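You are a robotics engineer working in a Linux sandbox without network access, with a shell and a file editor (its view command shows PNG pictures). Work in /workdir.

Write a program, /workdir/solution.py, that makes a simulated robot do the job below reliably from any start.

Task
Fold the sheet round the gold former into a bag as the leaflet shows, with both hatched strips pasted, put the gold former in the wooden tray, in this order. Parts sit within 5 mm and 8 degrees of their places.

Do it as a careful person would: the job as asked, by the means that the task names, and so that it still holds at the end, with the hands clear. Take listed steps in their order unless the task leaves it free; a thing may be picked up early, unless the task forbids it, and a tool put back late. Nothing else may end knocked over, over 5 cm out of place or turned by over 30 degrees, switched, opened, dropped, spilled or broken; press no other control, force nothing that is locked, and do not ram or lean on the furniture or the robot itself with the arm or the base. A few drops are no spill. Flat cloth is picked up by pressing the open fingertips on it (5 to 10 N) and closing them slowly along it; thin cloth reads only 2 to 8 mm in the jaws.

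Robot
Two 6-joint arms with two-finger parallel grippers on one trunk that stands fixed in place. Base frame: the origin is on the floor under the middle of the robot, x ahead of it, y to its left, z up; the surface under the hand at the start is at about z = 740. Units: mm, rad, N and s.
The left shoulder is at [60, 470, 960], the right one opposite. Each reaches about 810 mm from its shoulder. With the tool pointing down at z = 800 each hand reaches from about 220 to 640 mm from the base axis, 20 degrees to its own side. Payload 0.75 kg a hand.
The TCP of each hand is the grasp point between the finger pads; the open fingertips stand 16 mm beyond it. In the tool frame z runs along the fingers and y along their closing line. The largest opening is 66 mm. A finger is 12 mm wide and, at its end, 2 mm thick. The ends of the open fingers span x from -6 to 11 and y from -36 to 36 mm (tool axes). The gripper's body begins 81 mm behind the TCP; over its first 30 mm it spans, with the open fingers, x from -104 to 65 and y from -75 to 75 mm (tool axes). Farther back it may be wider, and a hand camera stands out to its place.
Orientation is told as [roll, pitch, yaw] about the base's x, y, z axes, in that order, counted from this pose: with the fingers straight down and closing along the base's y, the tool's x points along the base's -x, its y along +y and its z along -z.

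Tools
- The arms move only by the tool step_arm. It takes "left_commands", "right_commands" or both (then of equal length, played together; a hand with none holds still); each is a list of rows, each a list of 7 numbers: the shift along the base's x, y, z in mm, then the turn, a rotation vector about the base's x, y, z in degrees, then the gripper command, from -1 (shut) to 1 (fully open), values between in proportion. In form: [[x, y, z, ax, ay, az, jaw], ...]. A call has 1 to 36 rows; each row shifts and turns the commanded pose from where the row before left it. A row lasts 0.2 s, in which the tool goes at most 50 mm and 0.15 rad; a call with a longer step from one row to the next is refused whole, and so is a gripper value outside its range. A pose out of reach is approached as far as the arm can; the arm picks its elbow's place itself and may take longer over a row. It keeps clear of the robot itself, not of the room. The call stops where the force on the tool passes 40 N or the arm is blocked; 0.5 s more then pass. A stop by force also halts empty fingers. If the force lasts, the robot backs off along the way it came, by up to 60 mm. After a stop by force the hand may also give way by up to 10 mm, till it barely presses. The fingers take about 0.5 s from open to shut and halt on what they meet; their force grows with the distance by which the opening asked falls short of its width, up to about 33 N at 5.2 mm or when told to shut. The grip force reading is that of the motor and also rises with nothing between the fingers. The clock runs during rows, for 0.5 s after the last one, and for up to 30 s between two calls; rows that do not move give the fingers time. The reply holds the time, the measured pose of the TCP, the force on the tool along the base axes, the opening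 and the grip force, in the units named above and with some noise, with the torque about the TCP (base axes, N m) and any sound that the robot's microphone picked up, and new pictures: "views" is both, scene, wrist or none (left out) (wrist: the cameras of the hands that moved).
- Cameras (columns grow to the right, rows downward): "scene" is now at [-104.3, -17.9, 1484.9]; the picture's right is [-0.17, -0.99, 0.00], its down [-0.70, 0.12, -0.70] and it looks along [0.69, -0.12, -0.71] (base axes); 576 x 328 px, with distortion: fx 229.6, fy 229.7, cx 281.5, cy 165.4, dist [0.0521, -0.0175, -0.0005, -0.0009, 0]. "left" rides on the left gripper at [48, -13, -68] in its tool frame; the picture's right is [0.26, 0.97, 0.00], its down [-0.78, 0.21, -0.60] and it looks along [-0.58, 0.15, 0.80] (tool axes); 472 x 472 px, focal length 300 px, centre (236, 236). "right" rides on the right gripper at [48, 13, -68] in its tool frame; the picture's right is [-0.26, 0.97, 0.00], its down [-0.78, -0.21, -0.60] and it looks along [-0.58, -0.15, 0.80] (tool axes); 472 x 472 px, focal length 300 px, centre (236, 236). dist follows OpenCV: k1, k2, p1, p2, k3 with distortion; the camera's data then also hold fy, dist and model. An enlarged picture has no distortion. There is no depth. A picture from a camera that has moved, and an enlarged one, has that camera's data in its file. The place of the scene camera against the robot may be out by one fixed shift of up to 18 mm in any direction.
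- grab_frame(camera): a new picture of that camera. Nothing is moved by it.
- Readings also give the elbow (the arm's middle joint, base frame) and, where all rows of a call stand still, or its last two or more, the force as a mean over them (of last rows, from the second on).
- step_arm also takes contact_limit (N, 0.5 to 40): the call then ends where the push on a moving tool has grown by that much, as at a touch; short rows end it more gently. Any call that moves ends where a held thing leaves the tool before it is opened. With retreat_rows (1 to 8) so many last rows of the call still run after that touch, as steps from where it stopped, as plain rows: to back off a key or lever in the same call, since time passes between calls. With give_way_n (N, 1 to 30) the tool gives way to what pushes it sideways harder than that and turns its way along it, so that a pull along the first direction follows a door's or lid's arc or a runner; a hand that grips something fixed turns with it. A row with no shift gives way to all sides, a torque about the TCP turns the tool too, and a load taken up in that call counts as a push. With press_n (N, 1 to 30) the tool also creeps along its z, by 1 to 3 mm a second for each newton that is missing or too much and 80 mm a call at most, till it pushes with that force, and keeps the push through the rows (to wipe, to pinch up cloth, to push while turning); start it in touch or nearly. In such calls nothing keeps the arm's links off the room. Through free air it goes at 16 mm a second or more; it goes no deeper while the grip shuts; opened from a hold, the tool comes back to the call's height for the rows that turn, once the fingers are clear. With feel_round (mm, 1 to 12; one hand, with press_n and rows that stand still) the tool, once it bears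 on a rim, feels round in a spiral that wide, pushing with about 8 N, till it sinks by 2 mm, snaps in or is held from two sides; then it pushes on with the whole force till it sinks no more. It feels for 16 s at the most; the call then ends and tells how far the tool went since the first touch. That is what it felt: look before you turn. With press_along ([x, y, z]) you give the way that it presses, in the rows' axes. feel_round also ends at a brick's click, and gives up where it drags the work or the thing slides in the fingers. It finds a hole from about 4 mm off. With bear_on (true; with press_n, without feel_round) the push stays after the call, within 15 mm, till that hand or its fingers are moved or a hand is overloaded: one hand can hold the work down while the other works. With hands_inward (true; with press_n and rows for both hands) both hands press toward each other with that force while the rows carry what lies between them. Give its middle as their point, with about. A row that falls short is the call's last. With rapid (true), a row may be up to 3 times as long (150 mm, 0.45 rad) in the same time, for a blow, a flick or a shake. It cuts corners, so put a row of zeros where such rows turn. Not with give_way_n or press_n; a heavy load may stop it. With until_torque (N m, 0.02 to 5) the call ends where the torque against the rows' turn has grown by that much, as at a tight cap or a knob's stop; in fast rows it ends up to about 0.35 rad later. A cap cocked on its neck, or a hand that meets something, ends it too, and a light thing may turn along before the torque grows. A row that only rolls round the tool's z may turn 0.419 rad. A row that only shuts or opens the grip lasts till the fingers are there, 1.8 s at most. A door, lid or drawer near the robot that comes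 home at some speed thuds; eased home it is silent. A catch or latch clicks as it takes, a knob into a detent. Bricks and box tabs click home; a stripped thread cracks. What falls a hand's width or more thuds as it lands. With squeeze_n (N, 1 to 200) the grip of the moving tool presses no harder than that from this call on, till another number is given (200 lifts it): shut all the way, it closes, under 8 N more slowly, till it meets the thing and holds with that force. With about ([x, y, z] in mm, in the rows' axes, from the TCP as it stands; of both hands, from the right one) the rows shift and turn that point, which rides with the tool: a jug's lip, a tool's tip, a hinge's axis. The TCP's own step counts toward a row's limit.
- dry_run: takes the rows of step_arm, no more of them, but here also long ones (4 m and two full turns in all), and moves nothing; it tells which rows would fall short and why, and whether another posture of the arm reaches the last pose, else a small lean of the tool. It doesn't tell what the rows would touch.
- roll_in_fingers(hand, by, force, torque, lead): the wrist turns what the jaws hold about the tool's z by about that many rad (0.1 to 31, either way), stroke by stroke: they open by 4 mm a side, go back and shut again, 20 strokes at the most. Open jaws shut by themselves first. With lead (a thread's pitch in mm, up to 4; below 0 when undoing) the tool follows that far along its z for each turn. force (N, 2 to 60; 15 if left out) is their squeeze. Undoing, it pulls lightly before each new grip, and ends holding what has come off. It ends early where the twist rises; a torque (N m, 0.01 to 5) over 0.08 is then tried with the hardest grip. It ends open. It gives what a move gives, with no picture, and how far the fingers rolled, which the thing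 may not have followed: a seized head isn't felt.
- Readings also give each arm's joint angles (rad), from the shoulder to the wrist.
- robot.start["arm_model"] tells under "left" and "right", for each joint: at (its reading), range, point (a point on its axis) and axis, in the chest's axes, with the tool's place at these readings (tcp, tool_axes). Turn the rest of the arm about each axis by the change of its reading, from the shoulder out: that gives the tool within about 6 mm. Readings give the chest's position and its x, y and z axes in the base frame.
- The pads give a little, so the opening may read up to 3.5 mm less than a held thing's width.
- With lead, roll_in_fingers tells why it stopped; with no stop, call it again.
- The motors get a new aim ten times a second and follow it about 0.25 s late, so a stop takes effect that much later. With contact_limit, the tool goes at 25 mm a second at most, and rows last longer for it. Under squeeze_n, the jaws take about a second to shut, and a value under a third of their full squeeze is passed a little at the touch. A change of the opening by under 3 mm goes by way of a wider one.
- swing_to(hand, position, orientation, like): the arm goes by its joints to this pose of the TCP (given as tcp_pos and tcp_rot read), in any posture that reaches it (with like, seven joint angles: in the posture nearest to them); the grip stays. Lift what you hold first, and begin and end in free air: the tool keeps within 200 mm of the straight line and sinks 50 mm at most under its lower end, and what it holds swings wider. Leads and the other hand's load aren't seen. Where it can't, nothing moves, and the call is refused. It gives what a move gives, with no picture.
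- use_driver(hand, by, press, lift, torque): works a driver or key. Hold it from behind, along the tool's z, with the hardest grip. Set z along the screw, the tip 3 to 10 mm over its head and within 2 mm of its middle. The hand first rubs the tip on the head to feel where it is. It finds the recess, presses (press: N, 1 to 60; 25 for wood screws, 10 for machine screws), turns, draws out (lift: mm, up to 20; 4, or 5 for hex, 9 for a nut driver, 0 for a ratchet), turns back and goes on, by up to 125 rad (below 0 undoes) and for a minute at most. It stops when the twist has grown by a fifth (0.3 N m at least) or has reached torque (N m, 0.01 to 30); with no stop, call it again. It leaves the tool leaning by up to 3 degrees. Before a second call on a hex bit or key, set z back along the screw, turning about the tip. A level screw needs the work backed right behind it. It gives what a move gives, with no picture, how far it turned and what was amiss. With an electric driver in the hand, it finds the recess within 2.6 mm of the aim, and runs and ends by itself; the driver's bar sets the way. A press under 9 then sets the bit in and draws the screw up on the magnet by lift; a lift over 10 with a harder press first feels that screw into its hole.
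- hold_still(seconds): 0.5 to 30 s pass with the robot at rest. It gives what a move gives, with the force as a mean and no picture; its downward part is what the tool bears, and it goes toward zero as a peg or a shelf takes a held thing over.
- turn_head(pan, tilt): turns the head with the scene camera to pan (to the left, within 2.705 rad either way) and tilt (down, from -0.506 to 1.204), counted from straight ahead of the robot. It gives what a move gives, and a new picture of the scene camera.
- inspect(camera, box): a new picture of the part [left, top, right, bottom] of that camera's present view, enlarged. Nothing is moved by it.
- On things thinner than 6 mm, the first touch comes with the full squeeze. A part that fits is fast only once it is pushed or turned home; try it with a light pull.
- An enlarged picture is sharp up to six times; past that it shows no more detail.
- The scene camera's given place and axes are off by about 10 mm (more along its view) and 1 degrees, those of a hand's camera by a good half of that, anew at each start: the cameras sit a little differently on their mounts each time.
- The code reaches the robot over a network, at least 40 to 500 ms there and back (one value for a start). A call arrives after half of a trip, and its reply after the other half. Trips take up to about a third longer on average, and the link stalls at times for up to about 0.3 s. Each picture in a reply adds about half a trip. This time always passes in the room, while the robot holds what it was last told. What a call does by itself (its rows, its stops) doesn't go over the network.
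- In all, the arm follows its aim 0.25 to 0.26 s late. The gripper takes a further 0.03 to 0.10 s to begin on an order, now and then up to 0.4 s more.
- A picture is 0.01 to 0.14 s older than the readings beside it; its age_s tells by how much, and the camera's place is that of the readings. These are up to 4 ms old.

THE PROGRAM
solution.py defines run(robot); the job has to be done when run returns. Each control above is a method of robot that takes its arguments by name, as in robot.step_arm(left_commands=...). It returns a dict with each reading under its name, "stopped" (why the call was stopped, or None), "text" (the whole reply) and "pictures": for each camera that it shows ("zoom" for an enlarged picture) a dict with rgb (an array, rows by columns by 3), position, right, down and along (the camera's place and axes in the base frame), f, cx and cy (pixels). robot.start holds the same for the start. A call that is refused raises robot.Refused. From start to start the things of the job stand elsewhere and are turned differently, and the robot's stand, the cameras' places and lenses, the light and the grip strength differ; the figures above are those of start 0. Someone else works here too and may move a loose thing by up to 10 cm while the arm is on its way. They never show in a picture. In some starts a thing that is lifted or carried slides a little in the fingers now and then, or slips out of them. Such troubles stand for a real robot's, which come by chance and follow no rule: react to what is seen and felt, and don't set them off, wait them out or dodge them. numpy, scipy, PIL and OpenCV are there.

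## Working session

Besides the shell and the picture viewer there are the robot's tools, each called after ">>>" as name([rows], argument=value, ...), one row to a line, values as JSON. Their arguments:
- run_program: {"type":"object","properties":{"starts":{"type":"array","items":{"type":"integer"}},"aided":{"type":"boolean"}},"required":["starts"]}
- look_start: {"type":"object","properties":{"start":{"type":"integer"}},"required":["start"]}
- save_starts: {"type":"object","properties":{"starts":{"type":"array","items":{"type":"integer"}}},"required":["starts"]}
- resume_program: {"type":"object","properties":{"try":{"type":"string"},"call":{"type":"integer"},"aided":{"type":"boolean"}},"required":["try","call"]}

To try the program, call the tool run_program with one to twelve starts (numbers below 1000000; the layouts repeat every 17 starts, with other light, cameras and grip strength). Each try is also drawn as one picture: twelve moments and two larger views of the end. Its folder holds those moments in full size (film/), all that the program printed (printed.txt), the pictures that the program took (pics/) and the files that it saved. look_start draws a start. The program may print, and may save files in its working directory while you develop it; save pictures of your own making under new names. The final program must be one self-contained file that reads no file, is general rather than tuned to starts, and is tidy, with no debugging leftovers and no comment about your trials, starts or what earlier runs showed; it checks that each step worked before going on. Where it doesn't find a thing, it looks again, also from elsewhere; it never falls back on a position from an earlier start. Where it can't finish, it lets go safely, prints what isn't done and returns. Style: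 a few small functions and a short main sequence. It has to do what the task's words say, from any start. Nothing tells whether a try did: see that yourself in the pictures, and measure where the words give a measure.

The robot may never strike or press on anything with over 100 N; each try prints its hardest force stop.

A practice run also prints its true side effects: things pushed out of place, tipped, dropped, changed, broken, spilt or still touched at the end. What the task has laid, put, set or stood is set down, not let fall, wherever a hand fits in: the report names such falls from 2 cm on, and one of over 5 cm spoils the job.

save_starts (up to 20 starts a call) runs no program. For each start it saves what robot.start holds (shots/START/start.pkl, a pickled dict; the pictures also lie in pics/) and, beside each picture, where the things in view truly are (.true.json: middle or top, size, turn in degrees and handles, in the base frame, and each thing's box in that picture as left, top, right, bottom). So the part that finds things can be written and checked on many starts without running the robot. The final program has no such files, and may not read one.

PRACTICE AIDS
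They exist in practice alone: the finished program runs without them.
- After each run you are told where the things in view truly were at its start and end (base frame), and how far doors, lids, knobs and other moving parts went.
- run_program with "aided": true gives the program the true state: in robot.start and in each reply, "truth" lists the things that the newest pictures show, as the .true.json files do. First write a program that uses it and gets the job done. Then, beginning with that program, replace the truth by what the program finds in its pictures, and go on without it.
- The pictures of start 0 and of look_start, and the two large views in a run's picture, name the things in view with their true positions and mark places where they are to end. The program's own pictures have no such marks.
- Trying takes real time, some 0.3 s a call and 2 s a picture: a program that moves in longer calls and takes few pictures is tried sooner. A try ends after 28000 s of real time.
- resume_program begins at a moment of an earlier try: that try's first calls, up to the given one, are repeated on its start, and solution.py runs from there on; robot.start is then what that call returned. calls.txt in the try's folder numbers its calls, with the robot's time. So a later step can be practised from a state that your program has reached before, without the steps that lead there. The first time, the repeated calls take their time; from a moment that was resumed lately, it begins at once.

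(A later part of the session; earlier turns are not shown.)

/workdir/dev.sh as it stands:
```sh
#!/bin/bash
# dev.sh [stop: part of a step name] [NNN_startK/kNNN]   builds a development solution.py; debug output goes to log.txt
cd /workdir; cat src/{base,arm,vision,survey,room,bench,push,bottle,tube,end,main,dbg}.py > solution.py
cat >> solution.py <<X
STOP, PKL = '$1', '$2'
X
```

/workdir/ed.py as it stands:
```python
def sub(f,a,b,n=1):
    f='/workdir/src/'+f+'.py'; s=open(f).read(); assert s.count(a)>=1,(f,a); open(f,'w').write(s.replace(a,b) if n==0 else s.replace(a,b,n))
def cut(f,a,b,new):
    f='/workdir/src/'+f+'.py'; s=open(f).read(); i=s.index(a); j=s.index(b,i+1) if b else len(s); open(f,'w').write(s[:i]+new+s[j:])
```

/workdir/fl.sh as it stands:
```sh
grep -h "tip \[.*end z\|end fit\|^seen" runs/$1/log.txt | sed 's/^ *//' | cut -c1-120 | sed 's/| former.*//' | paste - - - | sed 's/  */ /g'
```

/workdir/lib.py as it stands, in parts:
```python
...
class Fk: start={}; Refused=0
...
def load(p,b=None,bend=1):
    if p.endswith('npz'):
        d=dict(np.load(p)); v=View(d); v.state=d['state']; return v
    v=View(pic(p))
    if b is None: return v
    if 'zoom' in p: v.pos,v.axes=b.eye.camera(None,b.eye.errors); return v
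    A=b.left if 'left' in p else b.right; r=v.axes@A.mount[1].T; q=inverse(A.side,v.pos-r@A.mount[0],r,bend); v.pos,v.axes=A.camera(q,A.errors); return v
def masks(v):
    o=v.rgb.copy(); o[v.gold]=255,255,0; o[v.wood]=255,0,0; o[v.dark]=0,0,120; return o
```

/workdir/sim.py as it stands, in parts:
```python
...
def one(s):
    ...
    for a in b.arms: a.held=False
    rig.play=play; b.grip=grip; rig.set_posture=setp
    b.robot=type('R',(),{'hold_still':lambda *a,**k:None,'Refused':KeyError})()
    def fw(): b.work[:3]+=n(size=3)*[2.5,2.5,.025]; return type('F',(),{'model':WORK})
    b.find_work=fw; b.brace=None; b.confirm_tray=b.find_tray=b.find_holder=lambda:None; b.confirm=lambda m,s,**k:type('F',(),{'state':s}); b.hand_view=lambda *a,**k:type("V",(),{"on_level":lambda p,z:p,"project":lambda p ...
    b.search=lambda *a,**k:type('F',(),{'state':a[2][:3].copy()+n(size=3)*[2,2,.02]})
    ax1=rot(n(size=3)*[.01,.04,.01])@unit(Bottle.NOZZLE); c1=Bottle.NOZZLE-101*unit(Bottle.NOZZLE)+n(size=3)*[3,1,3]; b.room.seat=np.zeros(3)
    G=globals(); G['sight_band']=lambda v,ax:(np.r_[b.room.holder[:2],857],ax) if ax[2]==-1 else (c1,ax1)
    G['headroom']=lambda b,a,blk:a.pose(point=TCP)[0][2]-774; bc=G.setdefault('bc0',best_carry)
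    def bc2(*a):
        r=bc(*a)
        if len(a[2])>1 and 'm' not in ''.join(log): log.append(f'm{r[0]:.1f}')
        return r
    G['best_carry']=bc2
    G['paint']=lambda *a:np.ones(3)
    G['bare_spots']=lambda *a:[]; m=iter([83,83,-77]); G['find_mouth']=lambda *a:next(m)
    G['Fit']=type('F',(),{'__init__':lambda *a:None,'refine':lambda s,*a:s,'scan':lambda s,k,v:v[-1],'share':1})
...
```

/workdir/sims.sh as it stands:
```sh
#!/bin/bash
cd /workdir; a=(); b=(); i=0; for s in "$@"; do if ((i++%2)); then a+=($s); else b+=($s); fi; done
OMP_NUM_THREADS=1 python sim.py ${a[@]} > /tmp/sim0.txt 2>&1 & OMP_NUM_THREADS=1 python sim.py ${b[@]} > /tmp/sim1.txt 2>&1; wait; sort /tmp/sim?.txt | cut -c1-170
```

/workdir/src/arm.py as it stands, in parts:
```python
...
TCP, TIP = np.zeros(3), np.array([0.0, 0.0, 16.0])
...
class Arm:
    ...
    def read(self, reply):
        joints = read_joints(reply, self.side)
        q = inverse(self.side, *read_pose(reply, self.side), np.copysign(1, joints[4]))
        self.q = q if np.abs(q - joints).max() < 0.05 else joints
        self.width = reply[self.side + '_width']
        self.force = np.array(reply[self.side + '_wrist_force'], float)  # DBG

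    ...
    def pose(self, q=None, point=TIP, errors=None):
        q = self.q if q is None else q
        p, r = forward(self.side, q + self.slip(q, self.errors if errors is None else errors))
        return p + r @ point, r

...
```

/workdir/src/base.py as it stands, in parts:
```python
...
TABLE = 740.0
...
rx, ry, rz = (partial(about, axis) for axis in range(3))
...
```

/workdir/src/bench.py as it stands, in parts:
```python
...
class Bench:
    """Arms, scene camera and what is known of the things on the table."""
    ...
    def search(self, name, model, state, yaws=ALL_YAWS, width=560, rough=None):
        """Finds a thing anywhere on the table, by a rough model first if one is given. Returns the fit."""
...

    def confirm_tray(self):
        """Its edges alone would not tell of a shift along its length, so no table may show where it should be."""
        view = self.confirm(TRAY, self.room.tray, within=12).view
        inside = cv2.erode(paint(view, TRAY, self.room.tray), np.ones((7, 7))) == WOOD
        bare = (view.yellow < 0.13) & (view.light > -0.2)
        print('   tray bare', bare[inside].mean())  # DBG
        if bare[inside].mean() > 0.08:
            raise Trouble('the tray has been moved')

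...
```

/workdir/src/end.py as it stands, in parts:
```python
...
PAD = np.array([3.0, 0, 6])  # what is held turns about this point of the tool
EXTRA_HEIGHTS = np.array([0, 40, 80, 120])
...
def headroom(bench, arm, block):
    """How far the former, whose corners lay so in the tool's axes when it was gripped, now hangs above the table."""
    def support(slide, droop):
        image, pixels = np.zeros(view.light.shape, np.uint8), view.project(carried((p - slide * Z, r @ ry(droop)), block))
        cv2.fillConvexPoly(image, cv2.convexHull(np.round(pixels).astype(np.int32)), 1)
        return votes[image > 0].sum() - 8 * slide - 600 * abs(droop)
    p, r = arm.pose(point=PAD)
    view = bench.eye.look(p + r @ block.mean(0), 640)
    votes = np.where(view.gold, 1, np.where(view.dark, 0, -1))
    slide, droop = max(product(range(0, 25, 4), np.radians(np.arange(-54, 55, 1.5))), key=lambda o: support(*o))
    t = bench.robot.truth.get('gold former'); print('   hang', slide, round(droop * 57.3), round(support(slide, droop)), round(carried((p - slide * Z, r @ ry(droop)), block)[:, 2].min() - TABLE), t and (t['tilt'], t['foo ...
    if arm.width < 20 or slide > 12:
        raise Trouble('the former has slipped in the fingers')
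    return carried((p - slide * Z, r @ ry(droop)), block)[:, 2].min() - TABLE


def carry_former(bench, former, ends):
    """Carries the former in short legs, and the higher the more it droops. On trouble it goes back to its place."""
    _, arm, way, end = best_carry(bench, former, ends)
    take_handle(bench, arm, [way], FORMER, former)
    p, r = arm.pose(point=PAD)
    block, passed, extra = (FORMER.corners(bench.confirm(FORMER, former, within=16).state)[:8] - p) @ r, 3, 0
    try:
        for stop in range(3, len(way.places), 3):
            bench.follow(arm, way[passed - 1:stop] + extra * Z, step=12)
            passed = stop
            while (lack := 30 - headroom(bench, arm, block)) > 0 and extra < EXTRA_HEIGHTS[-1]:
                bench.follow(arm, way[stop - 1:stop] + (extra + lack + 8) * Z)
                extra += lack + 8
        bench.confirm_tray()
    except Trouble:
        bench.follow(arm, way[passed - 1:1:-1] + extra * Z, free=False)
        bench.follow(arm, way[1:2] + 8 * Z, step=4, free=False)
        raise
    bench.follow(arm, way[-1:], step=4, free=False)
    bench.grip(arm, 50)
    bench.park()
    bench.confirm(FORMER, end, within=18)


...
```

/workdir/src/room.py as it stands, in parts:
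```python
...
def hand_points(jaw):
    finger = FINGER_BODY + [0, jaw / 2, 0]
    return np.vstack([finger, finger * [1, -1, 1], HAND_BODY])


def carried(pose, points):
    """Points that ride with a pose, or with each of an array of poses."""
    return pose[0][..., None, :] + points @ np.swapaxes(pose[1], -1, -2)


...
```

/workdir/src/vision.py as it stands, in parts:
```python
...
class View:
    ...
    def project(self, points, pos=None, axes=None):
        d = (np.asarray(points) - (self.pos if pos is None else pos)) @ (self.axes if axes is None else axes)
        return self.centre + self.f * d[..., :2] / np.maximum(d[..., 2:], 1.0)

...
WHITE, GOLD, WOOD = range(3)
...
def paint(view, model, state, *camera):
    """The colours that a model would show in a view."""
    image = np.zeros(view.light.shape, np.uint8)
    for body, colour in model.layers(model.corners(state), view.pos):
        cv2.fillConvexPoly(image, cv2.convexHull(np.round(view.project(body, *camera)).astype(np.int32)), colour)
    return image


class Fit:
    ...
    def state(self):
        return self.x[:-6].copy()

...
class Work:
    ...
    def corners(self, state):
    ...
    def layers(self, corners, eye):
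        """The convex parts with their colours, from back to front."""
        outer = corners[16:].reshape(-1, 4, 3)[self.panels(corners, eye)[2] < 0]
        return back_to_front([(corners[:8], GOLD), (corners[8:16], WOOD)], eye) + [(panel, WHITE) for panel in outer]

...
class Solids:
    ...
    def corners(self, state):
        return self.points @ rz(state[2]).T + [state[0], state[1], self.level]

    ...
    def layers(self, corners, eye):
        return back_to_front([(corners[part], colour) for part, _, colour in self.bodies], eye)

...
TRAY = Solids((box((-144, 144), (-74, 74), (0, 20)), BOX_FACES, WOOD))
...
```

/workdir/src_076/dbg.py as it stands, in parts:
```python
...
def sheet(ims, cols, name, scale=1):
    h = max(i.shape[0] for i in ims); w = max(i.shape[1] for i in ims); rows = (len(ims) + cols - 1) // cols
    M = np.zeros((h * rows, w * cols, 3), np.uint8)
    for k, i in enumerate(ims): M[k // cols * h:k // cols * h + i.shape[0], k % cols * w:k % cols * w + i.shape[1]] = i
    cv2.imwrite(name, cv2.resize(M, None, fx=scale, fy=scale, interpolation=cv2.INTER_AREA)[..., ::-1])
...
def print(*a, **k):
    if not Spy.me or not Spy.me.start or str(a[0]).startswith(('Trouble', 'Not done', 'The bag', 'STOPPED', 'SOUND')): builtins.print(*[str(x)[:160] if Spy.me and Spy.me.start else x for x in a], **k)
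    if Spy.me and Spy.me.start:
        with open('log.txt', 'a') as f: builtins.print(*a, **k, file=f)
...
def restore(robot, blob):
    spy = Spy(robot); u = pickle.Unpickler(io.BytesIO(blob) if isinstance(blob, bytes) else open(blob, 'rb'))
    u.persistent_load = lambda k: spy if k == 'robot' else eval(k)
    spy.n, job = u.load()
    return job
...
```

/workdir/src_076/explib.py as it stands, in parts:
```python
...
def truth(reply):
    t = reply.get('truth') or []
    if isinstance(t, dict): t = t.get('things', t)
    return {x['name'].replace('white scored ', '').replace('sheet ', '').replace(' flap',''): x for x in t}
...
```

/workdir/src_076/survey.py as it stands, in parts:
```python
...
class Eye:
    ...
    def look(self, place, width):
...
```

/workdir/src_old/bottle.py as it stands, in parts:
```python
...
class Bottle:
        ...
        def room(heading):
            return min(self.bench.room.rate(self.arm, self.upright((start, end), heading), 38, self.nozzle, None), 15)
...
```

```bash
cd /workdir; cat src/vision.py src/survey.py
```

```text
# ---------------------------------------------------------------- pictures

class View:
    """An undistorted picture with its camera's place and the colour measures that the fits use."""

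    def __init__(self, picture):
        self.rgb = np.asarray(picture['rgb'])
        self.pos = np.array(picture['position'], float)
        axes = np.array([picture['right'], picture['down'], picture['along']], float).T
        self.axes = rot(rotvec(axes))
        self.f, self.centre = float(picture['f']), np.array([picture['cx'], picture['cy']]) - 0.5
        im = cv2.GaussianBlur(self.rgb.astype(np.float32), (0, 0), 0.8)
        top, low = im.max(2), im.min(2)
        pale = (top - low < 0.35 * top) & (top > 0.45 * np.percentile(top, 95))
        white = np.median(im[pale], axis=0) if pale.sum() > 200 else np.full(3, 150.0)
        r, g, b = np.moveaxis(im / white.astype(np.float32), 2, 0)
        self.light = np.log((r + g + b) / 3 + 0.25)
        self.yellow = ((r + g) / 2 - b) / ((r + g) / 2 + 0.08)
        self.tint = (r + g) / 2 - b
        self.hue = (r - g) / np.maximum(r - b, 0.02)
        self.blue = b - r > 0.35 * (b + 0.08)
        self.dark = (np.maximum(r, b) < 0.42) & (self.yellow < 0.25)
        self.gold = (self.yellow > 0.33) & (self.hue < 0.38)
        self.wood = (self.yellow > 0.17) & (self.hue > 0.44) & (self.hue < 0.8) & ~self.dark

    def project(self, points, pos=None, axes=None):
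        d = (np.asarray(points) - (self.pos if pos is None else pos)) @ (self.axes if axes is None else axes)
        return self.centre + self.f * d[..., :2] / np.maximum(d[..., 2:], 1.0)

    def ray(self, pixel):
        d = (np.asarray(pixel, float) - self.centre) / self.f
        return np.concatenate([d, np.ones(d.shape[:-1] + (1,))], -1) @ self.axes.T

    def on_level(self, pixel, z):
        d = self.ray(pixel)
        return self.pos + d * (z - self.pos[2]) / d[..., 2:]

    def inside(self, pixel, margin=2):
        h, w = self.light.shape
        return ((pixel > margin) & (pixel < [w - 1 - margin, h - 1 - margin])).all(-1)

    def sample(self, image, pixel):
        pixel = np.atleast_2d(np.asarray(pixel, np.float32))
        grid = np.clip(pixel.reshape(pixel.shape[0], -1, 2), -9, 9999)
        out = cv2.remap(image.astype(np.float32), grid, None, cv2.INTER_LINEAR, borderMode=cv2.BORDER_REPLICATE)
        return out.reshape(pixel.shape[:-1])


WHITE, GOLD, WOOD = range(3)
COLOUR, PAPER, LINE, FOLD = range(4)  # kinds of edges


def find_edges(view, pixel, normal, kind, reach):
    """For each model point, up to three offsets along its normal at which the picture has an edge of its kind."""
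    steps = np.arange(-reach - 4, reach + 5)
    grid = pixel[:, None] + steps[None, :, None] * normal[:, None]
    light, tint = view.sample(view.light, grid), view.sample(view.tint, grid)
    blocked = (view.sample(view.dark, grid) > 0.5) | ~view.inside(grid, 0)

    def at(a, k):
        return a[:, 4 + k:a.shape[1] - 4 + k]
    dims = (at(light, -1) - at(light, 1) + at(light, -2) - at(light, 2)) / 2
    pales = (at(tint, -1) - at(tint, 1) + at(tint, -2) - at(tint, 2)) / 2
    ridge = np.minimum(at(light, -2) + at(light, -3), at(light, 2) + at(light, 3)) / 2 - at(light, 0)
    score = np.choose(kind[:, None], [pales / 0.07, np.maximum(dims - pales, -0.6 * dims) / 0.035,
                                      ridge / 0.025, np.abs(dims) / 0.04])
    covered = np.any([at(blocked, k) for k in range(-4, 5)], 0)
    peak = (score[:, 1:-1] > score[:, :-2]) & (score[:, 1:-1] >= score[:, 2:]) & ~covered[:, 1:-1]
    height = np.where(peak, score[:, 1:-1], 0)
    best = np.argsort(-height, 1)[:, :3]
    a, b, c = (np.take_along_axis(score, best + k, 1) for k in range(3))
    offset = best + 1 - reach + np.clip(0.5 * (a - c) / np.minimum(a - 2 * b + c, -1e-6), -0.5, 0.5)
    height = np.take_along_axis(height, best, 1)
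    offset[(height < 1) | (height < 0.4 * height[:, :1])] = np.nan
    return offset, ~covered[:, reach]


def hidden(points, eye, polygons):
    """Which points lie behind one of the flat convex polygons, seen from the eye."""
    ray = points - eye
    length = np.linalg.norm(ray, axis=1)
    out = np.zeros(len(points), bool)
    for p in polygons:
        n = np.cross(p[1] - p[0], p[2] - p[1])
        t = ((p[0] - eye) @ n) / (ray @ n + 1e-9)
        inward = np.cross(n, np.roll(p, -1, 0) - p)
        within = ((eye + t[:, None] * ray) @ inward.T > (p * inward).sum(1)).all(1)
        out |= within & (t > 0) & ((1 - t) * length > 0.6)
    return out


def paint(view, model, state, *camera):
    """The colours that a model would show in a view."""
    image = np.zeros(view.light.shape, np.uint8)
    for body, colour in model.layers(model.corners(state), view.pos):
        cv2.fillConvexPoly(image, cv2.convexHull(np.round(view.project(body, *camera)).astype(np.int32)), colour)
    return image


class Fit:
    """Lays a wire model on the edges of one picture.

    The unknowns are the model's state and six numbers that correct the camera (turn about a pivot, shift).
    spread is their prior standard deviation; a zero keeps one fixed.
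    """

    def __init__(self, view, model, state, spread, turn=0.0, shift=0.0, pivot=None):
        self.view, self.model = view, model
        self.prior = np.r_[state, np.zeros(6)]
        self.x = self.prior.copy()
        self.spread = np.r_[np.broadcast_to(spread, len(state)), [turn] * 3, [shift] * 3]
        self.free = np.flatnonzero(self.spread)
        self.pivot = view.pos if pivot is None else pivot
        self.share, self.count = 0.0, 0
        self.information = np.zeros((len(self.x), len(self.x)))

    @property
    def state(self):
        return self.x[:-6].copy()

    def camera(self, x=None):
        x = self.x if x is None else x
        r = rot(x[-6:-3])
        return self.pivot + r @ (self.view.pos - self.pivot) + x[-3:], r @ self.view.axes

    def samples(self, kinds):
        """Points along the visible edges, as weights on the model's corners, with pixel, outward normal and kind."""
        view, (pos, axes) = self.view, self.camera()
        corners = self.model.corners(self.state)
        weights, ahead, middle, kind = [], [], [], []
        for i, j, k, inner in self.model.edges(corners, pos):
            if k in kinds:
                size = view.f / max(np.linalg.norm((corners[i] + corners[j]) / 2 - pos), 80)
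                n = int(np.clip(np.linalg.norm(corners[j] - corners[i]) * size / 6, 1, 40))
                w = np.zeros((n, len(corners)))
                w[:, j] = (np.arange(n) + 0.7) / (n + 0.4)
                w[:, i] = 1 - w[:, j]
                weights.append(w)
                ahead += [unit(corners[j] - corners[i])] * n
                middle += [inner] * n
                kind += [k] * n
        weights = np.vstack(weights)
        points = weights @ corners
        pixel = view.project(points, pos, axes)
        normal = (view.project(points + ahead, pos, axes) - pixel)[:, ::-1] * [1, -1]
        normal /= np.linalg.norm(normal, axis=1, keepdims=True) + 1e-9
        inward = view.project(0.98 * points + 0.02 * np.array(middle), pos, axes) - pixel
        normal *= np.where((normal * inward).sum(1) > 0, -1, 1)[:, None]
        seen = view.inside(pixel) & ((points - pos) @ axes[:, 2] > 25)
        seen &= ~hidden(points, pos, self.model.faces(corners))
        return weights[seen], pixel[seen], normal[seen], np.array(kind)[seen]

    def centre_on(self, mask, bodies, reach):
        """Shifts the camera so that the image of these convex bodies covers the mask best."""
        view, (pos, axes) = self.view, self.camera()
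        shape = np.zeros(np.array(mask.shape) // 4 + 2 * (reach // 4), np.float32)
        for body in bodies:
            hull = cv2.convexHull(np.round(view.project(body, pos, axes) / 4 + reach // 4).astype(np.int32))
            cv2.fillConvexPoly(shape, hull, 1.0)
        votes = np.where(mask, 1, np.where(view.dark, 0, -1)).astype(np.float32)
        votes = cv2.resize(votes, (mask.shape[1] // 4, mask.shape[0] // 4), interpolation=cv2.INTER_AREA)
        score = cv2.matchTemplate(shape, votes, cv2.TM_CCORR)
        offsets = np.abs(np.arange(len(score)) - reach // 4)
        best = cv2.minMaxLoc(score - 0.2 * (offsets + offsets[:, None]))[3]
        shift = 4 * (np.array(best) - reach // 4)
        depth = (np.vstack(bodies).mean(0) - pos) @ axes[:, 2]
        self.x[-3:] += axes[:, :2] @ shift * depth / view.f
        return self

    def refine(self, reaches, kinds=(COLOUR, PAPER, LINE, FOLD)):
        for reach in reaches:
            weights, pixel, normal, kind = self.samples(kinds)
            if len(pixel) < 6:
                self.share, self.count = 0.0, 0
                break
            offsets, clear = find_edges(self.view, pixel, normal, kind, reach)

            def moved(x):
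                now = self.view.project(weights @ self.model.corners(x[:-6]), *self.camera(x))
                return ((now - pixel) * normal).sum(1)
            steps = np.diag(self.spread)[self.free]
            slope = np.array([moved(self.x + 0.01 * s) * 100 for s in steps]).reshape(len(steps), len(pixel)).T
            pull = (self.prior - self.x)[self.free] / self.spread[self.free]
            d = np.zeros(len(steps))
            for scale in np.geomspace(reach, max(1.0, reach / 5), 6):
                miss = np.nan_to_num(offsets - (slope @ d)[:, None], nan=1e3)
                miss = miss[np.arange(len(miss)), np.abs(miss).argmin(1)]
                w = 1 / (1 + (miss / scale) ** 2) ** 2 / (4 + scale ** 2)
                normal_matrix = slope.T @ (slope * w[:, None])
                d += np.linalg.solve(normal_matrix + np.eye(len(d)), slope.T @ (w * miss) + pull - d)
            self.x += d @ steps
            self.count = int((np.abs(miss) < self.model.SLACK).sum())
            self.share = self.count / max(clear.sum(), 1)
            self.information[np.ix_(self.free, self.free)] = normal_matrix / np.outer(*[self.spread[self.free]] * 2)
        return self

    def scan(self, k, values):
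        """The value of one unknown at which the edges that it moves and the gold that it hides fit best."""
        view, support = self.view, []
        votes = np.where(view.dark, 0, np.clip((view.yellow - 0.25) / 0.15, -1, 1))
        for value in values:
            self.x[k] = value
            moving = (self.model.corners(self.state + (np.arange(len(self.state)) == k))
                      != self.model.corners(self.state)).any(1)
            weights, pixel, normal, kind = self.samples((PAPER,))
            offsets, clear = find_edges(view, pixel, normal, kind, 5)
            hit = np.exp(-0.5 * (np.nan_to_num(offsets, nan=9) / 2) ** 2).max(1)
            gold = paint(view, self.model, self.state, *self.camera()) == GOLD
            support.append((hit - 0.4)[(weights @ moving > 0.25) & clear].sum() + votes[gold].sum() / 40)
        self.x[k] = self.prior[k] = values[np.argmax(support)]
        print('   scan', k, (support - max(support)).round().astype(int))  # DBG
        return self.x[k]


# ---------------------------------------------------------------- the sheet and the former

# State of the work: the sheet's place, the former's place on it, and the nine crease angles.
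(X, Y, YAW, FORMER_U, FORMER_V, FORMER_YAW, L_SIDE, L_BACK, L_TUCK, L_POINT,
 R_SIDE, R_BACK, R_TUCK, R_POINT, BOTTOM) = range(15)
FLAT = np.r_[np.zeros(6), np.radians([11.4, 6.4, 0, 0, 11.4, 6.4, 0, 0, 20])]
BOX_FACES = [(0, 1, 3, 2), (4, 6, 7, 5), (0, 4, 5, 1), (2, 3, 7, 6), (0, 2, 6, 4), (1, 5, 7, 3)]


def box(us, vs, zs):
    return np.array([[u, v, z] for u in us for v in vs for z in zs], float)


def outline(corners, faces, eye):
    """The edges of a convex body that border its image."""
    sides = set()
    for face in faces:
        p = corners[list(face)]
        if np.cross(p[1] - p[0], p[2] - p[1]) @ (eye - p[0]) > 0:
            sides ^= {tuple(sorted(e)) for e in zip(face, face[1:] + face[:1])}
    return sides


BLOCK, HANDLE = box((-77.3, 92.7), (-49, 49), (1, 49)), box((92.7, 144.7), (-14, 14), (11, 39))


def back_to_front(parts, eye):
    return sorted(parts, key=lambda part: -np.linalg.norm(part[0].mean(0) - eye))


class Work:
    """Wire model of sheet and former. Sheet axes: u toward the handle, v to its left, z up from the table."""
    SLACK = 1.5  # pixels by which an edge may miss and still count

    @staticmethod
    def place(state, points):
        return np.asarray(points, float) @ rz(state[YAW]).T + [state[X], state[Y], TABLE]

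    @staticmethod
    def wing(state, sign):
        """Root, outward direction and inner normal of the side flap and of the back flap on one side."""
        k = L_SIDE if sign > 0 else R_SIDE
        root, out = np.array([0, sign * 50.0, 0.5]), []
        for angle in (state[k], state[k] + state[k + 1]):
            along = np.array([0, sign * np.cos(angle), np.sin(angle)])
            out.append((root, along, np.array([0, -sign * np.sin(angle), np.cos(angle)])))
            root = root + along * (50.0 if sign > 0 else 51.3)
        return out

    @staticmethod
    def bottom(state, a, v=0.0):
        return np.array([-81.4 - a * np.cos(state[BOTTOM]), v, 0.5 + a * np.sin(state[BOTTOM])])

    def corners(self, state):
        former = np.vstack([BLOCK, HANDLE]) @ rz(state[FORMER_YAW]).T + [state[FORMER_U], state[FORMER_V], 0]
        p = [[-81.4, -50, 0.5], [81.5, -50, 0.5], [81.5, 50, 0.5], [-81.4, 50, 0.5]]
        p += [self.bottom(state, a, v) for a, v in ((0, 49), (48, 32), (48, -32), (0, -49))]
        for sign, k in ((1, L_TUCK), (-1, R_TUCK)):
            (r1, a1, n1), (r2, a2, n2) = self.wing(state, sign)
            p += [r1 - 78.6 * U, r2 - 78.6 * U, r2 + 81.5 * U, r1 + 81.5 * U]
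            p += [r2 - 77 * U, r2 + 61.3 * a2 - 77 * U, r2 + 61.3 * a2 + 81.5 * U, r2 + 81.5 * U]
            d = 30 * (n1 * np.sin(state[k]) - U * np.cos(state[k])) - 78.6 * U
            p += [r1 + 1.5 * a1 - 78.6 * U, r1 + 13 * a1 + d, r2 - 13 * a1 + d, r2 - 1.5 * a1 - 78.6 * U]
            d = 34 * (n2 * np.sin(state[k + 1]) - U * np.cos(state[k + 1])) - 80 * U
            p += [r2 + a2 - 80 * U, r2 + 18.5 * a2 + d, r2 + 48.5 * a2 + d, r2 + 49 * a2 - 80 * U]
        p += [r2 + b * a2 + a * U + 0.5 * n2 for a, b in ((-70.5, 42.5), (-70.5, 58.8), (76, 58.8), (76, 42.5))]
        p += [self.bottom(state, a, v) + 0.5 * Z for a, v in ((22.3, 30.2), (40.3, 30.2), (40.3, -30.2), (22.3, -30.2))]
        return self.place(state, np.vstack([former, p]))

    def faces(self, corners):
        solids = [corners[k + np.array(f)] for k in (0, 8) for f in BOX_FACES]
        return solids + list(corners[16:56].reshape(-1, 4, 3))

    @staticmethod
    def panels(corners, eye):
        """Middle and inner normal of each panel, and how squarely its inner side faces the eye."""
        panels = corners[16:].reshape(-1, 4, 3)
        middle = panels.mean(1)
        normal = np.cross(panels[:, 1] - panels[:, 0], panels[:, 2] - panels[:, 1])
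        normal *= (np.array([1, 1, -1, -1, -1, -1, 1, 1, 1, 1, 1, 1]) / np.linalg.norm(normal, axis=1))[:, None]
        return middle, normal, ((eye - middle) * normal).sum(1) / np.linalg.norm(eye - middle, axis=1)

    def layers(self, corners, eye):
        """The convex parts with their colours, from back to front."""
        outer = corners[16:].reshape(-1, 4, 3)[self.panels(corners, eye)[2] < 0]
        return back_to_front([(corners[:8], GOLD), (corners[8:16], WOOD)], eye) + [(panel, WHITE) for panel in outer]

    def edges(self, corners, eye):
        out = [(i, j, COLOUR, corners[:8].mean(0)) for i, j in outline(corners, BOX_FACES, eye)]
        middle, normal, facing = self.panels(corners, eye)
        for k, cut in enumerate(((), (0, 1, 2)) + ((2,), (1, 2), (0, 1, 2), (0, 1, 2)) * 2):
            out += [(16 + 4 * k + e, 17 + 4 * k + e, PAPER, middle[k]) for e in cut]
        for k, parent in ((1, 0), (3, 2), (4, 2), (5, 3), (7, 6), (8, 6), (9, 7)):
            if facing[k] * facing[parent] < 0:
                kind = PAPER
            else:
                kind = LINE if normal[k] @ normal[parent] > 0.9 else FOLD
            out.append((16 + 4 * k, 19 + 4 * k, kind, middle[k]))
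        for k in (10, 11):
            if facing[k] > 0.3:
                out += [(16 + 4 * k + e, 16 + 4 * k + (e + 1) % 4, LINE, middle[k]) for e in range(4)]
        return out


WORK = Work()


class Solids:
    """Wire model of a thing made of convex bodies (points, faces, colour), to be found by the colour of the first.

    Its state is x, y and yaw; level is the height of its origin.
    """
    SLACK = 2.2

    def __init__(self, *bodies, level=TABLE):
        self.points = np.vstack([body[0] for body in bodies])
        self.level, self.bodies, self.colour, first = level, [], bodies[0][2], 0
        for points, faces, colour in bodies:
            faces = [tuple(first + k for k in face) for face in faces]
            self.bodies.append((slice(first, first + len(points)), faces, colour))
            first += len(points)

    def corners(self, state):
        return self.points @ rz(state[2]).T + [state[0], state[1], self.level]

    def faces(self, corners):
        return [corners[list(f)] for _, faces, colour in self.bodies if colour != self.colour for f in faces]

    def layers(self, corners, eye):
        return back_to_front([(corners[part], colour) for part, _, colour in self.bodies], eye)

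    def edges(self, corners, eye):
        return [(i, j, COLOUR, corners[part].mean(0)) for part, faces, colour in self.bodies if colour == self.colour
                for i, j in outline(corners, faces, eye)]


def cylinder(radius, low, high, colour, n=24):
    a = 2 * np.pi * np.arange(n) / n
    points = np.array([[radius * np.cos(t), radius * np.sin(t), z] for z in (low, high) for t in a])
    walls = [(k, (k + 1) % n, n + (k + 1) % n, n + k) for k in range(n)]
    return points, walls + [tuple(range(n - 1, -1, -1)), tuple(range(n, 2 * n))], colour


def wrapped_former(mouth=81.5):
    """The former, covered by paper up to the mouth."""
    return Solids((box((mouth, 92.7), (-49, 49), (1, 49)), BOX_FACES, GOLD), (HANDLE, BOX_FACES, WOOD),
                  (box((-80, mouth), (-50, 50), (0, 50)), BOX_FACES, WHITE))


FINGER = np.array([[x[k], y[k], (-30, 16.1)[k]] for x in ((-18, -1.9), (17.6, 8.2))
                   for y in ((37.7, 33.4), (55, 35.2)) for k in (0, 1)])
FINGERS = Solids((FINGER, BOX_FACES, None), (FINGER[[2, 3, 0, 1, 6, 7, 4, 5]] * [1, -1, 1], BOX_FACES, None), level=0)
FORMER = Solids((BLOCK, BOX_FACES, GOLD), (HANDLE, BOX_FACES, WOOD))
TRAY = Solids((box((-144, 144), (-74, 74), (0, 20)), BOX_FACES, WOOD))
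HOLDER = Solids(cylinder(40, 0, 7, WOOD), cylinder(29, 7, 74, WOOD), cylinder(19, 74, 144, WHITE))


# ---------------------------------------------------------------- finding things, and tying cameras and arms together

class Eye:
    """The scene camera, turned to the table once. It gives enlarged pictures round a place."""

    def __init__(self, robot):
        self.robot = robot
        self.picture = robot.turn_head(pan=0.2, tilt=0.9)['pictures']['scene']
        self.whole = View(self.picture)
        self.errors = np.zeros(6)

    def camera(self, _, errors):
        return self.whole.pos + errors[3:], rot(errors[:3]) @ self.whole.axes

    def look(self, place, width):
        whole, (pos, axes) = self.whole, self.camera(None, self.errors)
        n = (whole.project(place, pos, axes) - whole.centre) / whole.f
        k1, k2 = self.picture.get('dist', (0, 0))[:2]
        size = np.array(whole.light.shape[::-1])
        half = size / 2 * np.clip(width * whole.f / ((place - pos) @ axes[:, 2]) / size[0], 1 / 6, 1)
        middle = np.clip(whole.centre + whole.f * n * (1 + k1 * (n @ n) + k2 * (n @ n) ** 2), half, size - half)
        reply = self.robot.inspect(camera='scene', box=[int(k) for k in np.r_[middle - half, middle + half]])
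        view = View(reply['pictures']['zoom'])
        view.pos, view.axes = pos, axes
        return view


def locate(view, model, yaws):
    """How well (0 to 1) the image of a model on the table can cover a patch of its colour, and where."""
    mask = (view.gold if model.colour == GOLD else view.wood).astype(np.uint8)
    mask = cv2.morphologyEx(cv2.morphologyEx(mask, cv2.MORPH_OPEN, np.ones((2, 2))), cv2.MORPH_CLOSE, np.ones((3, 3)))
    count, labels, stats, middles = cv2.connectedComponentsWithStats(mask)
    best = 0.0, np.zeros(3)
    for k in range(1, count):
        target = view.on_level(middles[k], TABLE + 25)[:2]
        if stats[k, cv2.CC_STAT_AREA] < 80 or not (190 < target[0] < 720 and -520 < target[1] < 700):
            continue
        patch = labels == k
        for yaw in yaws:
            trial = np.r_[target, yaw]
            for _ in range(2):
                m = cv2.moments((paint(view, model, trial) == model.colour).astype(np.uint8))
                if m['m00']:
                    trial[:2] += target - view.on_level(np.array([m['m10'], m['m01']]) / m['m00'], TABLE + 25)[:2]
            image = paint(view, model, trial)
            right = np.where(image == model.colour, patch, (image == WOOD) & view.wood)
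            score = np.count_nonzero(right) / np.count_nonzero(patch | (image != WHITE))
            if score > best[0]:
                best = score, trial
    return best


class Survey:
    """Finds the errors of arms and cameras from sightings of the work, which lies still at each of its stations."""
    ARM = np.r_[0.03, 0.03, 0.03, 0.045, 0.05, 0.08, 0.0015, [0.008] * 3, [7.0] * 3]
    EYE = np.r_[[0.015] * 3, [12.0] * 3]
    NOISE = np.r_[[0.0015] * 3, [0.3] * 3]

    def __init__(self, rig, eye):
        self.parts = {rig.left: np.arange(13), rig.right: np.arange(13, 26), eye: np.arange(26, 32)}
        self.spread = np.r_[self.ARM, self.ARM, self.EYE]
        self.prior, self.x = np.zeros(32), np.zeros(32)
        self.sightings = []
        self.solve()

    @property
    def station(self):
        return self.x[-3:].copy()

    def new_station(self, state, spread):
        self.prior, self.x = np.r_[self.prior, state[:3]], np.r_[self.x, state[:3]]
        self.spread = np.r_[self.spread, spread]

    def add(self, carrier, q, fit):
        """Takes in a fit of the work, or of the fingers, that had only the camera free."""
        doubt = np.linalg.inv(fit.information[-6:, -6:] + 1e-6 * np.eye(6)) + np.diag(self.NOISE ** 2)
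        weight = np.linalg.cholesky(np.linalg.inv(doubt)).T
        used = np.r_[self.parts[carrier], np.arange(-3, 0) + len(self.x)]
        state = fit.state if fit.model is WORK else None
        self.sightings.append((used, partial(self.miss, carrier, q, state, *fit.camera(), fit.pivot, weight)))
        self.solve()

    @staticmethod
    def miss(carrier, q, state, pos, axes, pivot, weight, x):
        p, r = carrier.camera(q, x[:-3])
        if state is not None:
            turn = rz(state[YAW] - x[-1])
            p, r = turn @ (p - [x[-3], x[-2], 0]) + [state[X], state[Y], 0], turn @ r
        turn = axes @ r.T
        return weight @ np.r_[rotvec(turn), pos + turn @ (pivot - p) - pivot]

    def solve(self):
        for _ in range(2):
            matrix, pull = np.eye(len(self.x)), (self.prior - self.x) / self.spread
            for used, miss in self.sightings:
                m = miss(self.x[used])
                slope = np.array([miss(self.x[used] + s) - m for s in np.diag(1e-3 * self.spread[used])]) * 1e3
                trust = 1 / (1 + m @ m / 20)
                matrix[np.ix_(used, used)] += trust * slope @ slope.T
                pull[used] -= trust * slope @ m
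            self.x += np.linalg.solve(matrix, pull) * self.spread
        for carrier, used in self.parts.items():
            carrier.errors = self.x[used]


def sight_work(view, state, turn, shift, pivot=None):
    """Fits the camera to the work at a known state, from a rough start if need be."""
    fits = [Fit(view, WORK, state, 0, turn, shift, pivot).refine((16, 8), (COLOUR,)).refine((8, 5, 3))]
    for reaches in ((12, 6), (40, 20, 10)):
        if fits[-1].share < 0.8:
            fit = Fit(view, WORK, state, 0, turn, shift, pivot).centre_on(view.gold, [WORK.corners(state)[:8]], 80)
            fits.append(fit.refine(reaches, (COLOUR,)).refine((12, 6, 4, 3)))
    return max(fits, key=lambda f: f.share)


def sight_fingers(arm, pictures):
    """Fits the hand camera to the open fingers, which stay sharp in the mean of several pictures."""
    view = View(dict(pictures[0], rgb=np.mean([p['rgb'] for p in pictures], 0).astype(np.uint8)))
    view.pos, view.axes = arm.camera(None, arm.errors)
    view.tint, view.dark = -0.7 * np.exp(view.light), np.zeros_like(view.dark)
    fits = [Fit(view, FINGERS, np.zeros(3), 0, 0.004, 6, np.zeros(3)).refine(reaches)
            for reaches in ((45, 20, 10, 5), (16, 8, 5))]
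    return max(fits, key=lambda f: f.count)
```

```bash
cd /workdir; cat lib.py; ls runs/083_start211/*hang* | head -9; grep -n inspect runs/083_start211/calls.txt | sed -n '60,75p' | cut -c1-120; ls runs/083_start211/pics | grep -E '^3[6-9].*png' | tr '\n' ' '
```

```text
import time,sys,json,glob
for f in 'base arm vision survey room bench push bottle tube end main dbg'.split(): exec(open(f'/workdir/src/{f}.py').read())
class Fk: start={}; Refused=0
def pic(p):
    p=p.replace('.png',''); d=json.load(open(p+'.json')); d['rgb']=cv2.imread(p+'.png')[...,::-1].copy(); return d
def load(p,b=None,bend=1):
    if p.endswith('npz'):
        d=dict(np.load(p)); v=View(d); v.state=d['state']; return v
    v=View(pic(p))
    if b is None: return v
    if 'zoom' in p: v.pos,v.axes=b.eye.camera(None,b.eye.errors); return v
    A=b.left if 'left' in p else b.right; r=v.axes@A.mount[1].T; q=inverse(A.side,v.pos-r@A.mount[0],r,bend); v.pos,v.axes=A.camera(q,A.errors); return v
def masks(v):
    o=v.rgb.copy(); o[v.gold]=255,255,0; o[v.wood]=255,0,0; o[v.dark]=0,0,120; return o
runs/083_start211/v340_hang.npz
runs/083_start211/v342_hang.npz
runs/083_start211/v344_hang.npz
runs/083_start211/v346_hang.npz
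runs/083_start211/v348_hang.npz
runs/083_start211/v350_hang.npz
runs/083_start211/v352_hang.npz
runs/083_start211/v375_hang.npz
runs/083_start211/v377_hang.npz
223:223 520.9 s inspect
233:233 539.7 s inspect
270:270 602.3 s inspect
273:273 612.6 s inspect
275:275 613.8 s inspect
289:289 638.6 s inspect
317:317 677.8 s inspect
319:319 684.7 s inspect
320:320 684.8 s inspect
326:326 697.5 s inspect
327:327 697.7 s inspect
328:328 697.9 s inspect
330:330 699.1 s inspect
331:331 699.2 s inspect
333:333 706.0 s inspect
338:338 713.2 s inspect
361_zoom.png 363_zoom.png 364_zoom.png 370_zoom.png 371_zoom.png 372_zoom.png 374_zoom.png 375_zoom.png 377_zoom.png 383_zoom.png 385_zoom.png 387_zoom.png 389_zoom.png 391_zoom.png 393_zoom.png 395_zoom.png 397_zoom.png 398_zoom.png 
```

```bash
cd /workdir; ls runs/083_start211/k*; cat > t.py <<'E'
from lib import *
b=restore(Fk(),sorted(glob.glob('runs/083_start211/k*.pkl'))[-4])
ims=[]
for n in (397,398):
    v=load(f'runs/083_start211/pics/{n}_zoom.png',b)
    inside = cv2.erode(paint(v, TRAY, b.room.tray), np.ones((7, 7))) == WOOD
    bare = (v.yellow < 0.13) & (v.light > -0.2)
    o=v.rgb.copy(); o[inside&bare]=0,255,0
    ims+=[v.rgb,masks(v),o]; print(bare[inside].mean(), v.rgb.shape)
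sheet(ims,3,'m.png',0.8)
E
python t.py
```

```text
runs/083_start211/k009.pkl
runs/083_start211/k040.pkl
runs/083_start211/k068.pkl
runs/083_start211/k113.pkl
runs/083_start211/k123.pkl
runs/083_start211/k139.pkl
runs/083_start211/k172.pkl
runs/083_start211/k211.pkl
runs/083_start211/k274.pkl
runs/083_start211/k321.pkl
runs/083_start211/k329.pkl
runs/083_start211/k365.pkl
runs/083_start211/k402.pkl
runs/083_start211/k439.pkl
0.11169544740973313 (326, 576, 3)
0.10188971157033927 (326, 576, 3)
```

View /workdir/m.png

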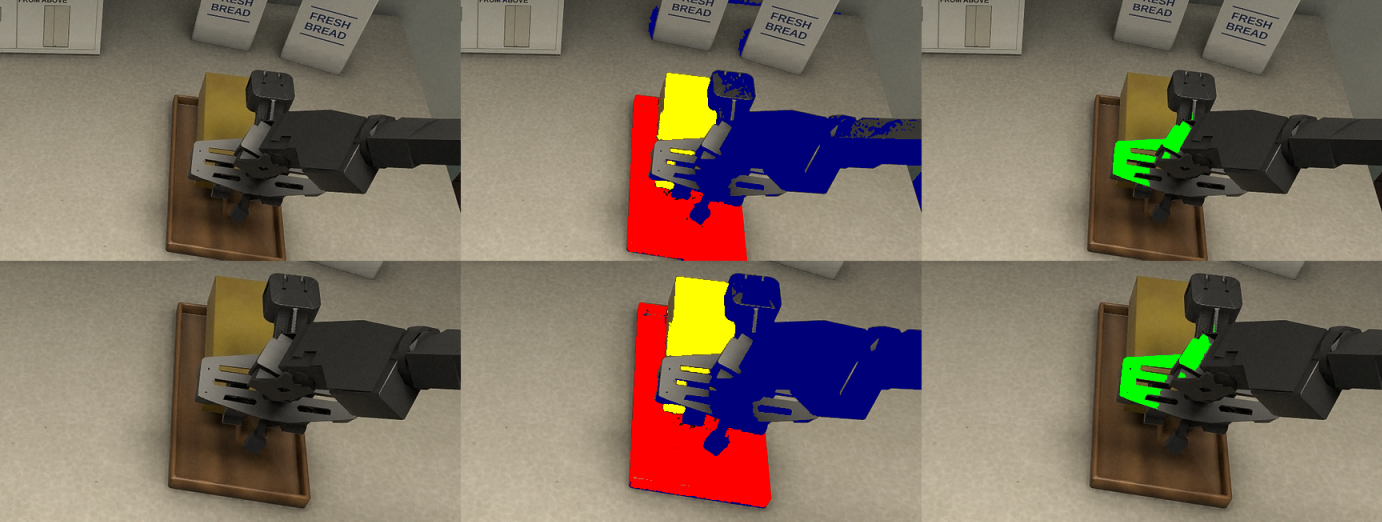

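```bash
cd /workdir; python - <<'E'
from ed import *
sub('bench','''    def confirm_tray(self):
''','''    def hands_in(self, view):
        """The part of a view that the hands may cover."""
        return np.any([silhouette(view, carried(a.pose(point=TCP), hand_points(a.width))) for a in self.arms], 0)

    def confirm_tray(self):
''')
sub('bench','''        bare = (view.yellow < 0.13) & (view.light > -0.2)
''','''        bare = (view.yellow < 0.13) & (view.light > -0.2) & ~self.hands_in(view)
''')
sub('vision','''def paint(view, model, state, *camera):
    """The colours that a model would show in a view."""
    image = np.zeros(view.light.shape, np.uint8)
    for body, colour in model.layers(model.corners(state), view.pos):
        cv2.fillConvexPoly(image, cv2.convexHull(np.round(view.project(body, *camera)).astype(np.int32)), colour)
    return image
''','''def fill(image, pixels, value):
    return cv2.fillConvexPoly(image, cv2.convexHull(np.round(pixels).astype(np.int32)), value)


def silhouette(view, body):
    return fill(np.zeros(view.light.shape, np.uint8), view.project(body), 1) > 0


def paint(view, model, state, *camera):
    """The colours that a model would show in a view."""
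    image = np.zeros(view.light.shape, np.uint8)
    for body, colour in model.layers(model.corners(state), view.pos):
        fill(image, view.project(body, *camera), colour)
    return image
''')
sub('vision','''            hull = cv2.convexHull(np.round(view.project(body, pos, axes) / 4 + reach // 4).astype(np.int32))
            cv2.fillConvexPoly(shape, hull, 1.0)
''','''            fill(shape, view.project(body, pos, axes) / 4 + reach // 4, 1.0)
''')
cut('end','    def support(slide, droop):','    t = bench.robot.truth.get','''    def hanging(slide, droop):
        return carried((p - slide * Z, r @ ry(droop)), block)

    def support(slide, droop):
        return votes[silhouette(view, hanging(slide, droop))].sum() - 8 * slide - 600 * abs(droop)
    p, r = arm.pose(point=PAD)
    view = bench.eye.look(p + r @ block.mean(0), 640)
    votes = np.where(view.gold, 1, np.where(view.dark | bench.hands_in(view), 0, -1))
    slide, droop = max(product(range(0, 25, 4), np.radians(np.arange(-54, 55, 1.5))), key=lambda o: support(*o))
''')
sub('end','    return carried((p - slide * Z, r @ ry(droop)), block)[:, 2].min() - TABLE','    return hanging(slide, droop)[:, 2].min() - TABLE')
E
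cat ed.py; grep -n -A22 '^def headroom' src/end.py | cut -c1-150; for r in runs/083_*; do echo $r; grep -E 'hang' $r/log.txt | head -9| awk '{printf "%s/%s/%s/%s%s ", $2,$3,$5,$6,$7}'; echo; done
```

```text
def sub(f,a,b,n=1):
    f='/workdir/src/'+f+'.py'; s=open(f).read(); assert s.count(a)>=1,(f,a); open(f,'w').write(s.replace(a,b) if n==0 else s.replace(a,b,n))
def cut(f,a,b,new):
    f='/workdir/src/'+f+'.py'; s=open(f).read(); i=s.index(a); j=s.index(b,i+1) if b else len(s); open(f,'w').write(s[:i]+new+s[j:])
210:def headroom(bench, arm, block):
211-    """How far the former, whose corners lay so in the tool's axes when it was gripped, now hangs above the table."""
212-    def hanging(slide, droop):
213-        return carried((p - slide * Z, r @ ry(droop)), block)
214-
215-    def support(slide, droop):
216-        return votes[silhouette(view, hanging(slide, droop))].sum() - 8 * slide - 600 * abs(droop)
217-    p, r = arm.pose(point=PAD)
218-    view = bench.eye.look(p + r @ block.mean(0), 640)
219-    votes = np.where(view.gold, 1, np.where(view.dark | bench.hands_in(view), 0, -1))
220-    slide, droop = max(product(range(0, 25, 4), np.radians(np.arange(-54, 55, 1.5))), key=lambda o: support(*o))
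221-    t = bench.robot.truth.get('gold former'); print('   hang', slide, round(droop * 57.3), round(support(slide, droop)), round(carried((p - slide 
222-    if arm.width < 20 or slide > 12:
223-        raise Trouble('the former has slipped in the fingers')
224-    return hanging(slide, droop)[:, 2].min() - TABLE
225-
226-
227-def carry_former(bench, former, ends):
228-    """Carries the former in short legs, and the higher the more it droops. On trouble it goes back to its place."""
229-    _, arm, way, end = best_carry(bench, former, ends)
230-    take_handle(bench, arm, [way], FORMER, former)
231-    p, r = arm.pose(point=PAD)
232-    block, passed, extra = (FORMER.corners(bench.confirm(FORMER, former, within=16).state)[:8] - p) @ r, 3, 0
runs/083_start210
0/2/28/(4,24.0) 4/0/39/(5,38.0) 4/0/43/(5,42.0) 8/-2/38/(5,40.0) 4/2/40/(5,39.0) 8/-2/39/(5,39.0) 12/-3/35/(5,40.0) 0/2/47/(5,40.0) 
runs/083_start211
0/2/31/(5,27.0) 0/2/38/(5,33.0) 4/0/34/(5,33.0) 0/2/38/(5,33.0) 0/0/37/(5,32.0) 0/0/39/(5,33.0) 0/0/37/(5,32.0) 0/2/34/(5,30.0) 4/-2/30/(5,29.0) 
runs/083_start212
4/0/28/(5,27.0) 4/0/43/(5,41.0) 4/0/42/(5,41.0) 4/3/41/(1,42.0) 0/5/43/(1,41.0) 0/5/44/(1,42.0) 0/5/45/(1,43.0) 0/5/44/(1,42.0) 
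runs/083_start213
4/0/28/(5,27.0) 0/2/44/(5,39.0) 4/0/42/(5,40.0) 4/0/42/(5,40.0) 4/0/43/(5,42.0) 0/2/45/(5,40.0) 0/2/47/(5,42.0) 0/2/43/(5,39.0) 
runs/083_start214
4/0/30/(4,28.0) 4/0/40/(5,39.0) 4/0/41/(5,40.0) 0/2/43/(5,38.0) 0/0/44/(5,40.0) 0/0/46/(5,41.0) 0/0/44/(4,40.0) 0/0/43/(4,38.0) 
runs/083_start215
0/0/31/(4,27.0) 0/2/34/(4,30.0) 4/-2/34/(5,32.0) 0/2/36/(5,32.0) 0/0/37/(5,32.0) 0/2/34/(4,30.0) 0/2/34/(4,30.0) 
```

```bash
cd /workdir; cat > t.py <<'E'
from lib import *
import re
for run in sorted(glob.glob('runs/083_*'))+glob.glob('runs/082_*'):
    truth=[re.search(r'\((\S+), (\S+)\)',l).groups() for l in open(run+'/log.txt') if ' hang ' in l]
    out=[]
    for f,t in list(zip(sorted(glob.glob(run+'/*hang.npz')),truth))[:11]:
        v=load(f); p,r,block=v.state[0],v.state[1:4],v.state[4:]
        A=type('A',(),{'pose':lambda point:(p+r@(point-PAD),r),'width':27})
        B=type('B',(),{'arms':[A]})
        votes = np.where(v.gold, 1, np.where(v.dark | Bench.hands_in(B,v), 0, -1))
        hang=lambda s,d: carried((p - s * Z, r @ ry(d)), block)
        sup=lambda s,d: votes[silhouette(v,hang(s,d))].sum()-8*s-600*abs(d)
        s,d=max(product(range(0, 25, 4), np.radians(np.arange(-54, 55, 1.5))), key=lambda o: sup(*o))
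        out.append(f'{s}/{d*57.3:.0f}/{hang(s,d)[:,2].min()-740-float(t[1]):+.0f}')
    print(run[5:],*out)
E
time python t.py
```

```text
083_start210 0/2/+4 0/2/+5 0/2/+5 4/0/+2 4/0/+2 4/0/+3 12/-3/-5 12/-3/-4
083_start211 0/2/+4 0/2/+5 0/2/+5 0/2/+5 0/0/+5 0/0/+6 0/0/+5 0/2/+4 4/-2/+1 0/2/+5 4/-2/+2
083_start212 4/0/+1 0/2/+5 4/0/+1 4/3/-1 0/5/+2 0/5/+2 0/5/+2 0/5/+2
083_start213 4/0/+1 0/2/+5 4/0/+2 4/0/+2 4/0/+1 0/2/+5 0/2/+5 0/2/+4
083_start214 4/0/+2 4/0/+1 0/0/+5 0/2/+5 0/0/+4 0/0/+5 0/0/+4 0/0/+5
083_start215 0/-2/+5 0/0/+5 0/0/+5 0/0/+5 0/0/+5 0/0/+5 0/0/+5
082_start205 0/11/-4 4/12/+1 0/15/+1 4/15/-4 4/18/-1 4/20/-1 0/21/-2 4/21/-2 4/21/-2 4/21/-1 0/23/-2
real	0m7.388s
user	0m7.483s
sys	0m0.076s
```

```bash
cd /workdir; python - <<'E'
from ed import *
sub('end','def headroom(bench, arm, block):','def headroom(bench, arm, block, may_slide):')
sub('end','if arm.width < 20 or slide > 12:','if arm.width < 20 or slide > may_slide:')
sub('end','while (lack := 30 - headroom(bench, arm, block)) > 0 and extra < EXTRA_HEIGHTS[-1]:','while (lack := 32 - headroom(bench, arm, block, may_slide=9 + stop)) > 0 and extra < EXTRA_HEIGHTS[-1]:')
sub('end','(extra + lack + 8) * Z)\n                extra += lack + 8','(extra + lack + 6) * Z)\n                extra += lack + 6')
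s=open('sim.py').read().replace("lambda b,a,blk:a.pose","lambda b,a,blk,**k:a.pose"); open('sim.py','w').write(s)
E
./sims.sh 430 431; ./dev.sh; for r in runs/083_*; do echo $r; ./fl.sh ${r#runs/} 2>/dev/null| cut -c1-220; grep -c 'stage 34' $r/log.txt; done
```

```text
430 5 ok pp[415 142 172]pp[ 405   79 -100][ 405   79 -100]m6.5 gap 16  497s
431 6 ok pp[340 150  -8]pp[409 154 -90][409 154 -90]m6.5 gap 15  506s
runs/083_start210
3
runs/083_start211
3
runs/083_start212
3
runs/083_start213
3
runs/083_start214
3
runs/083_start215
3
```

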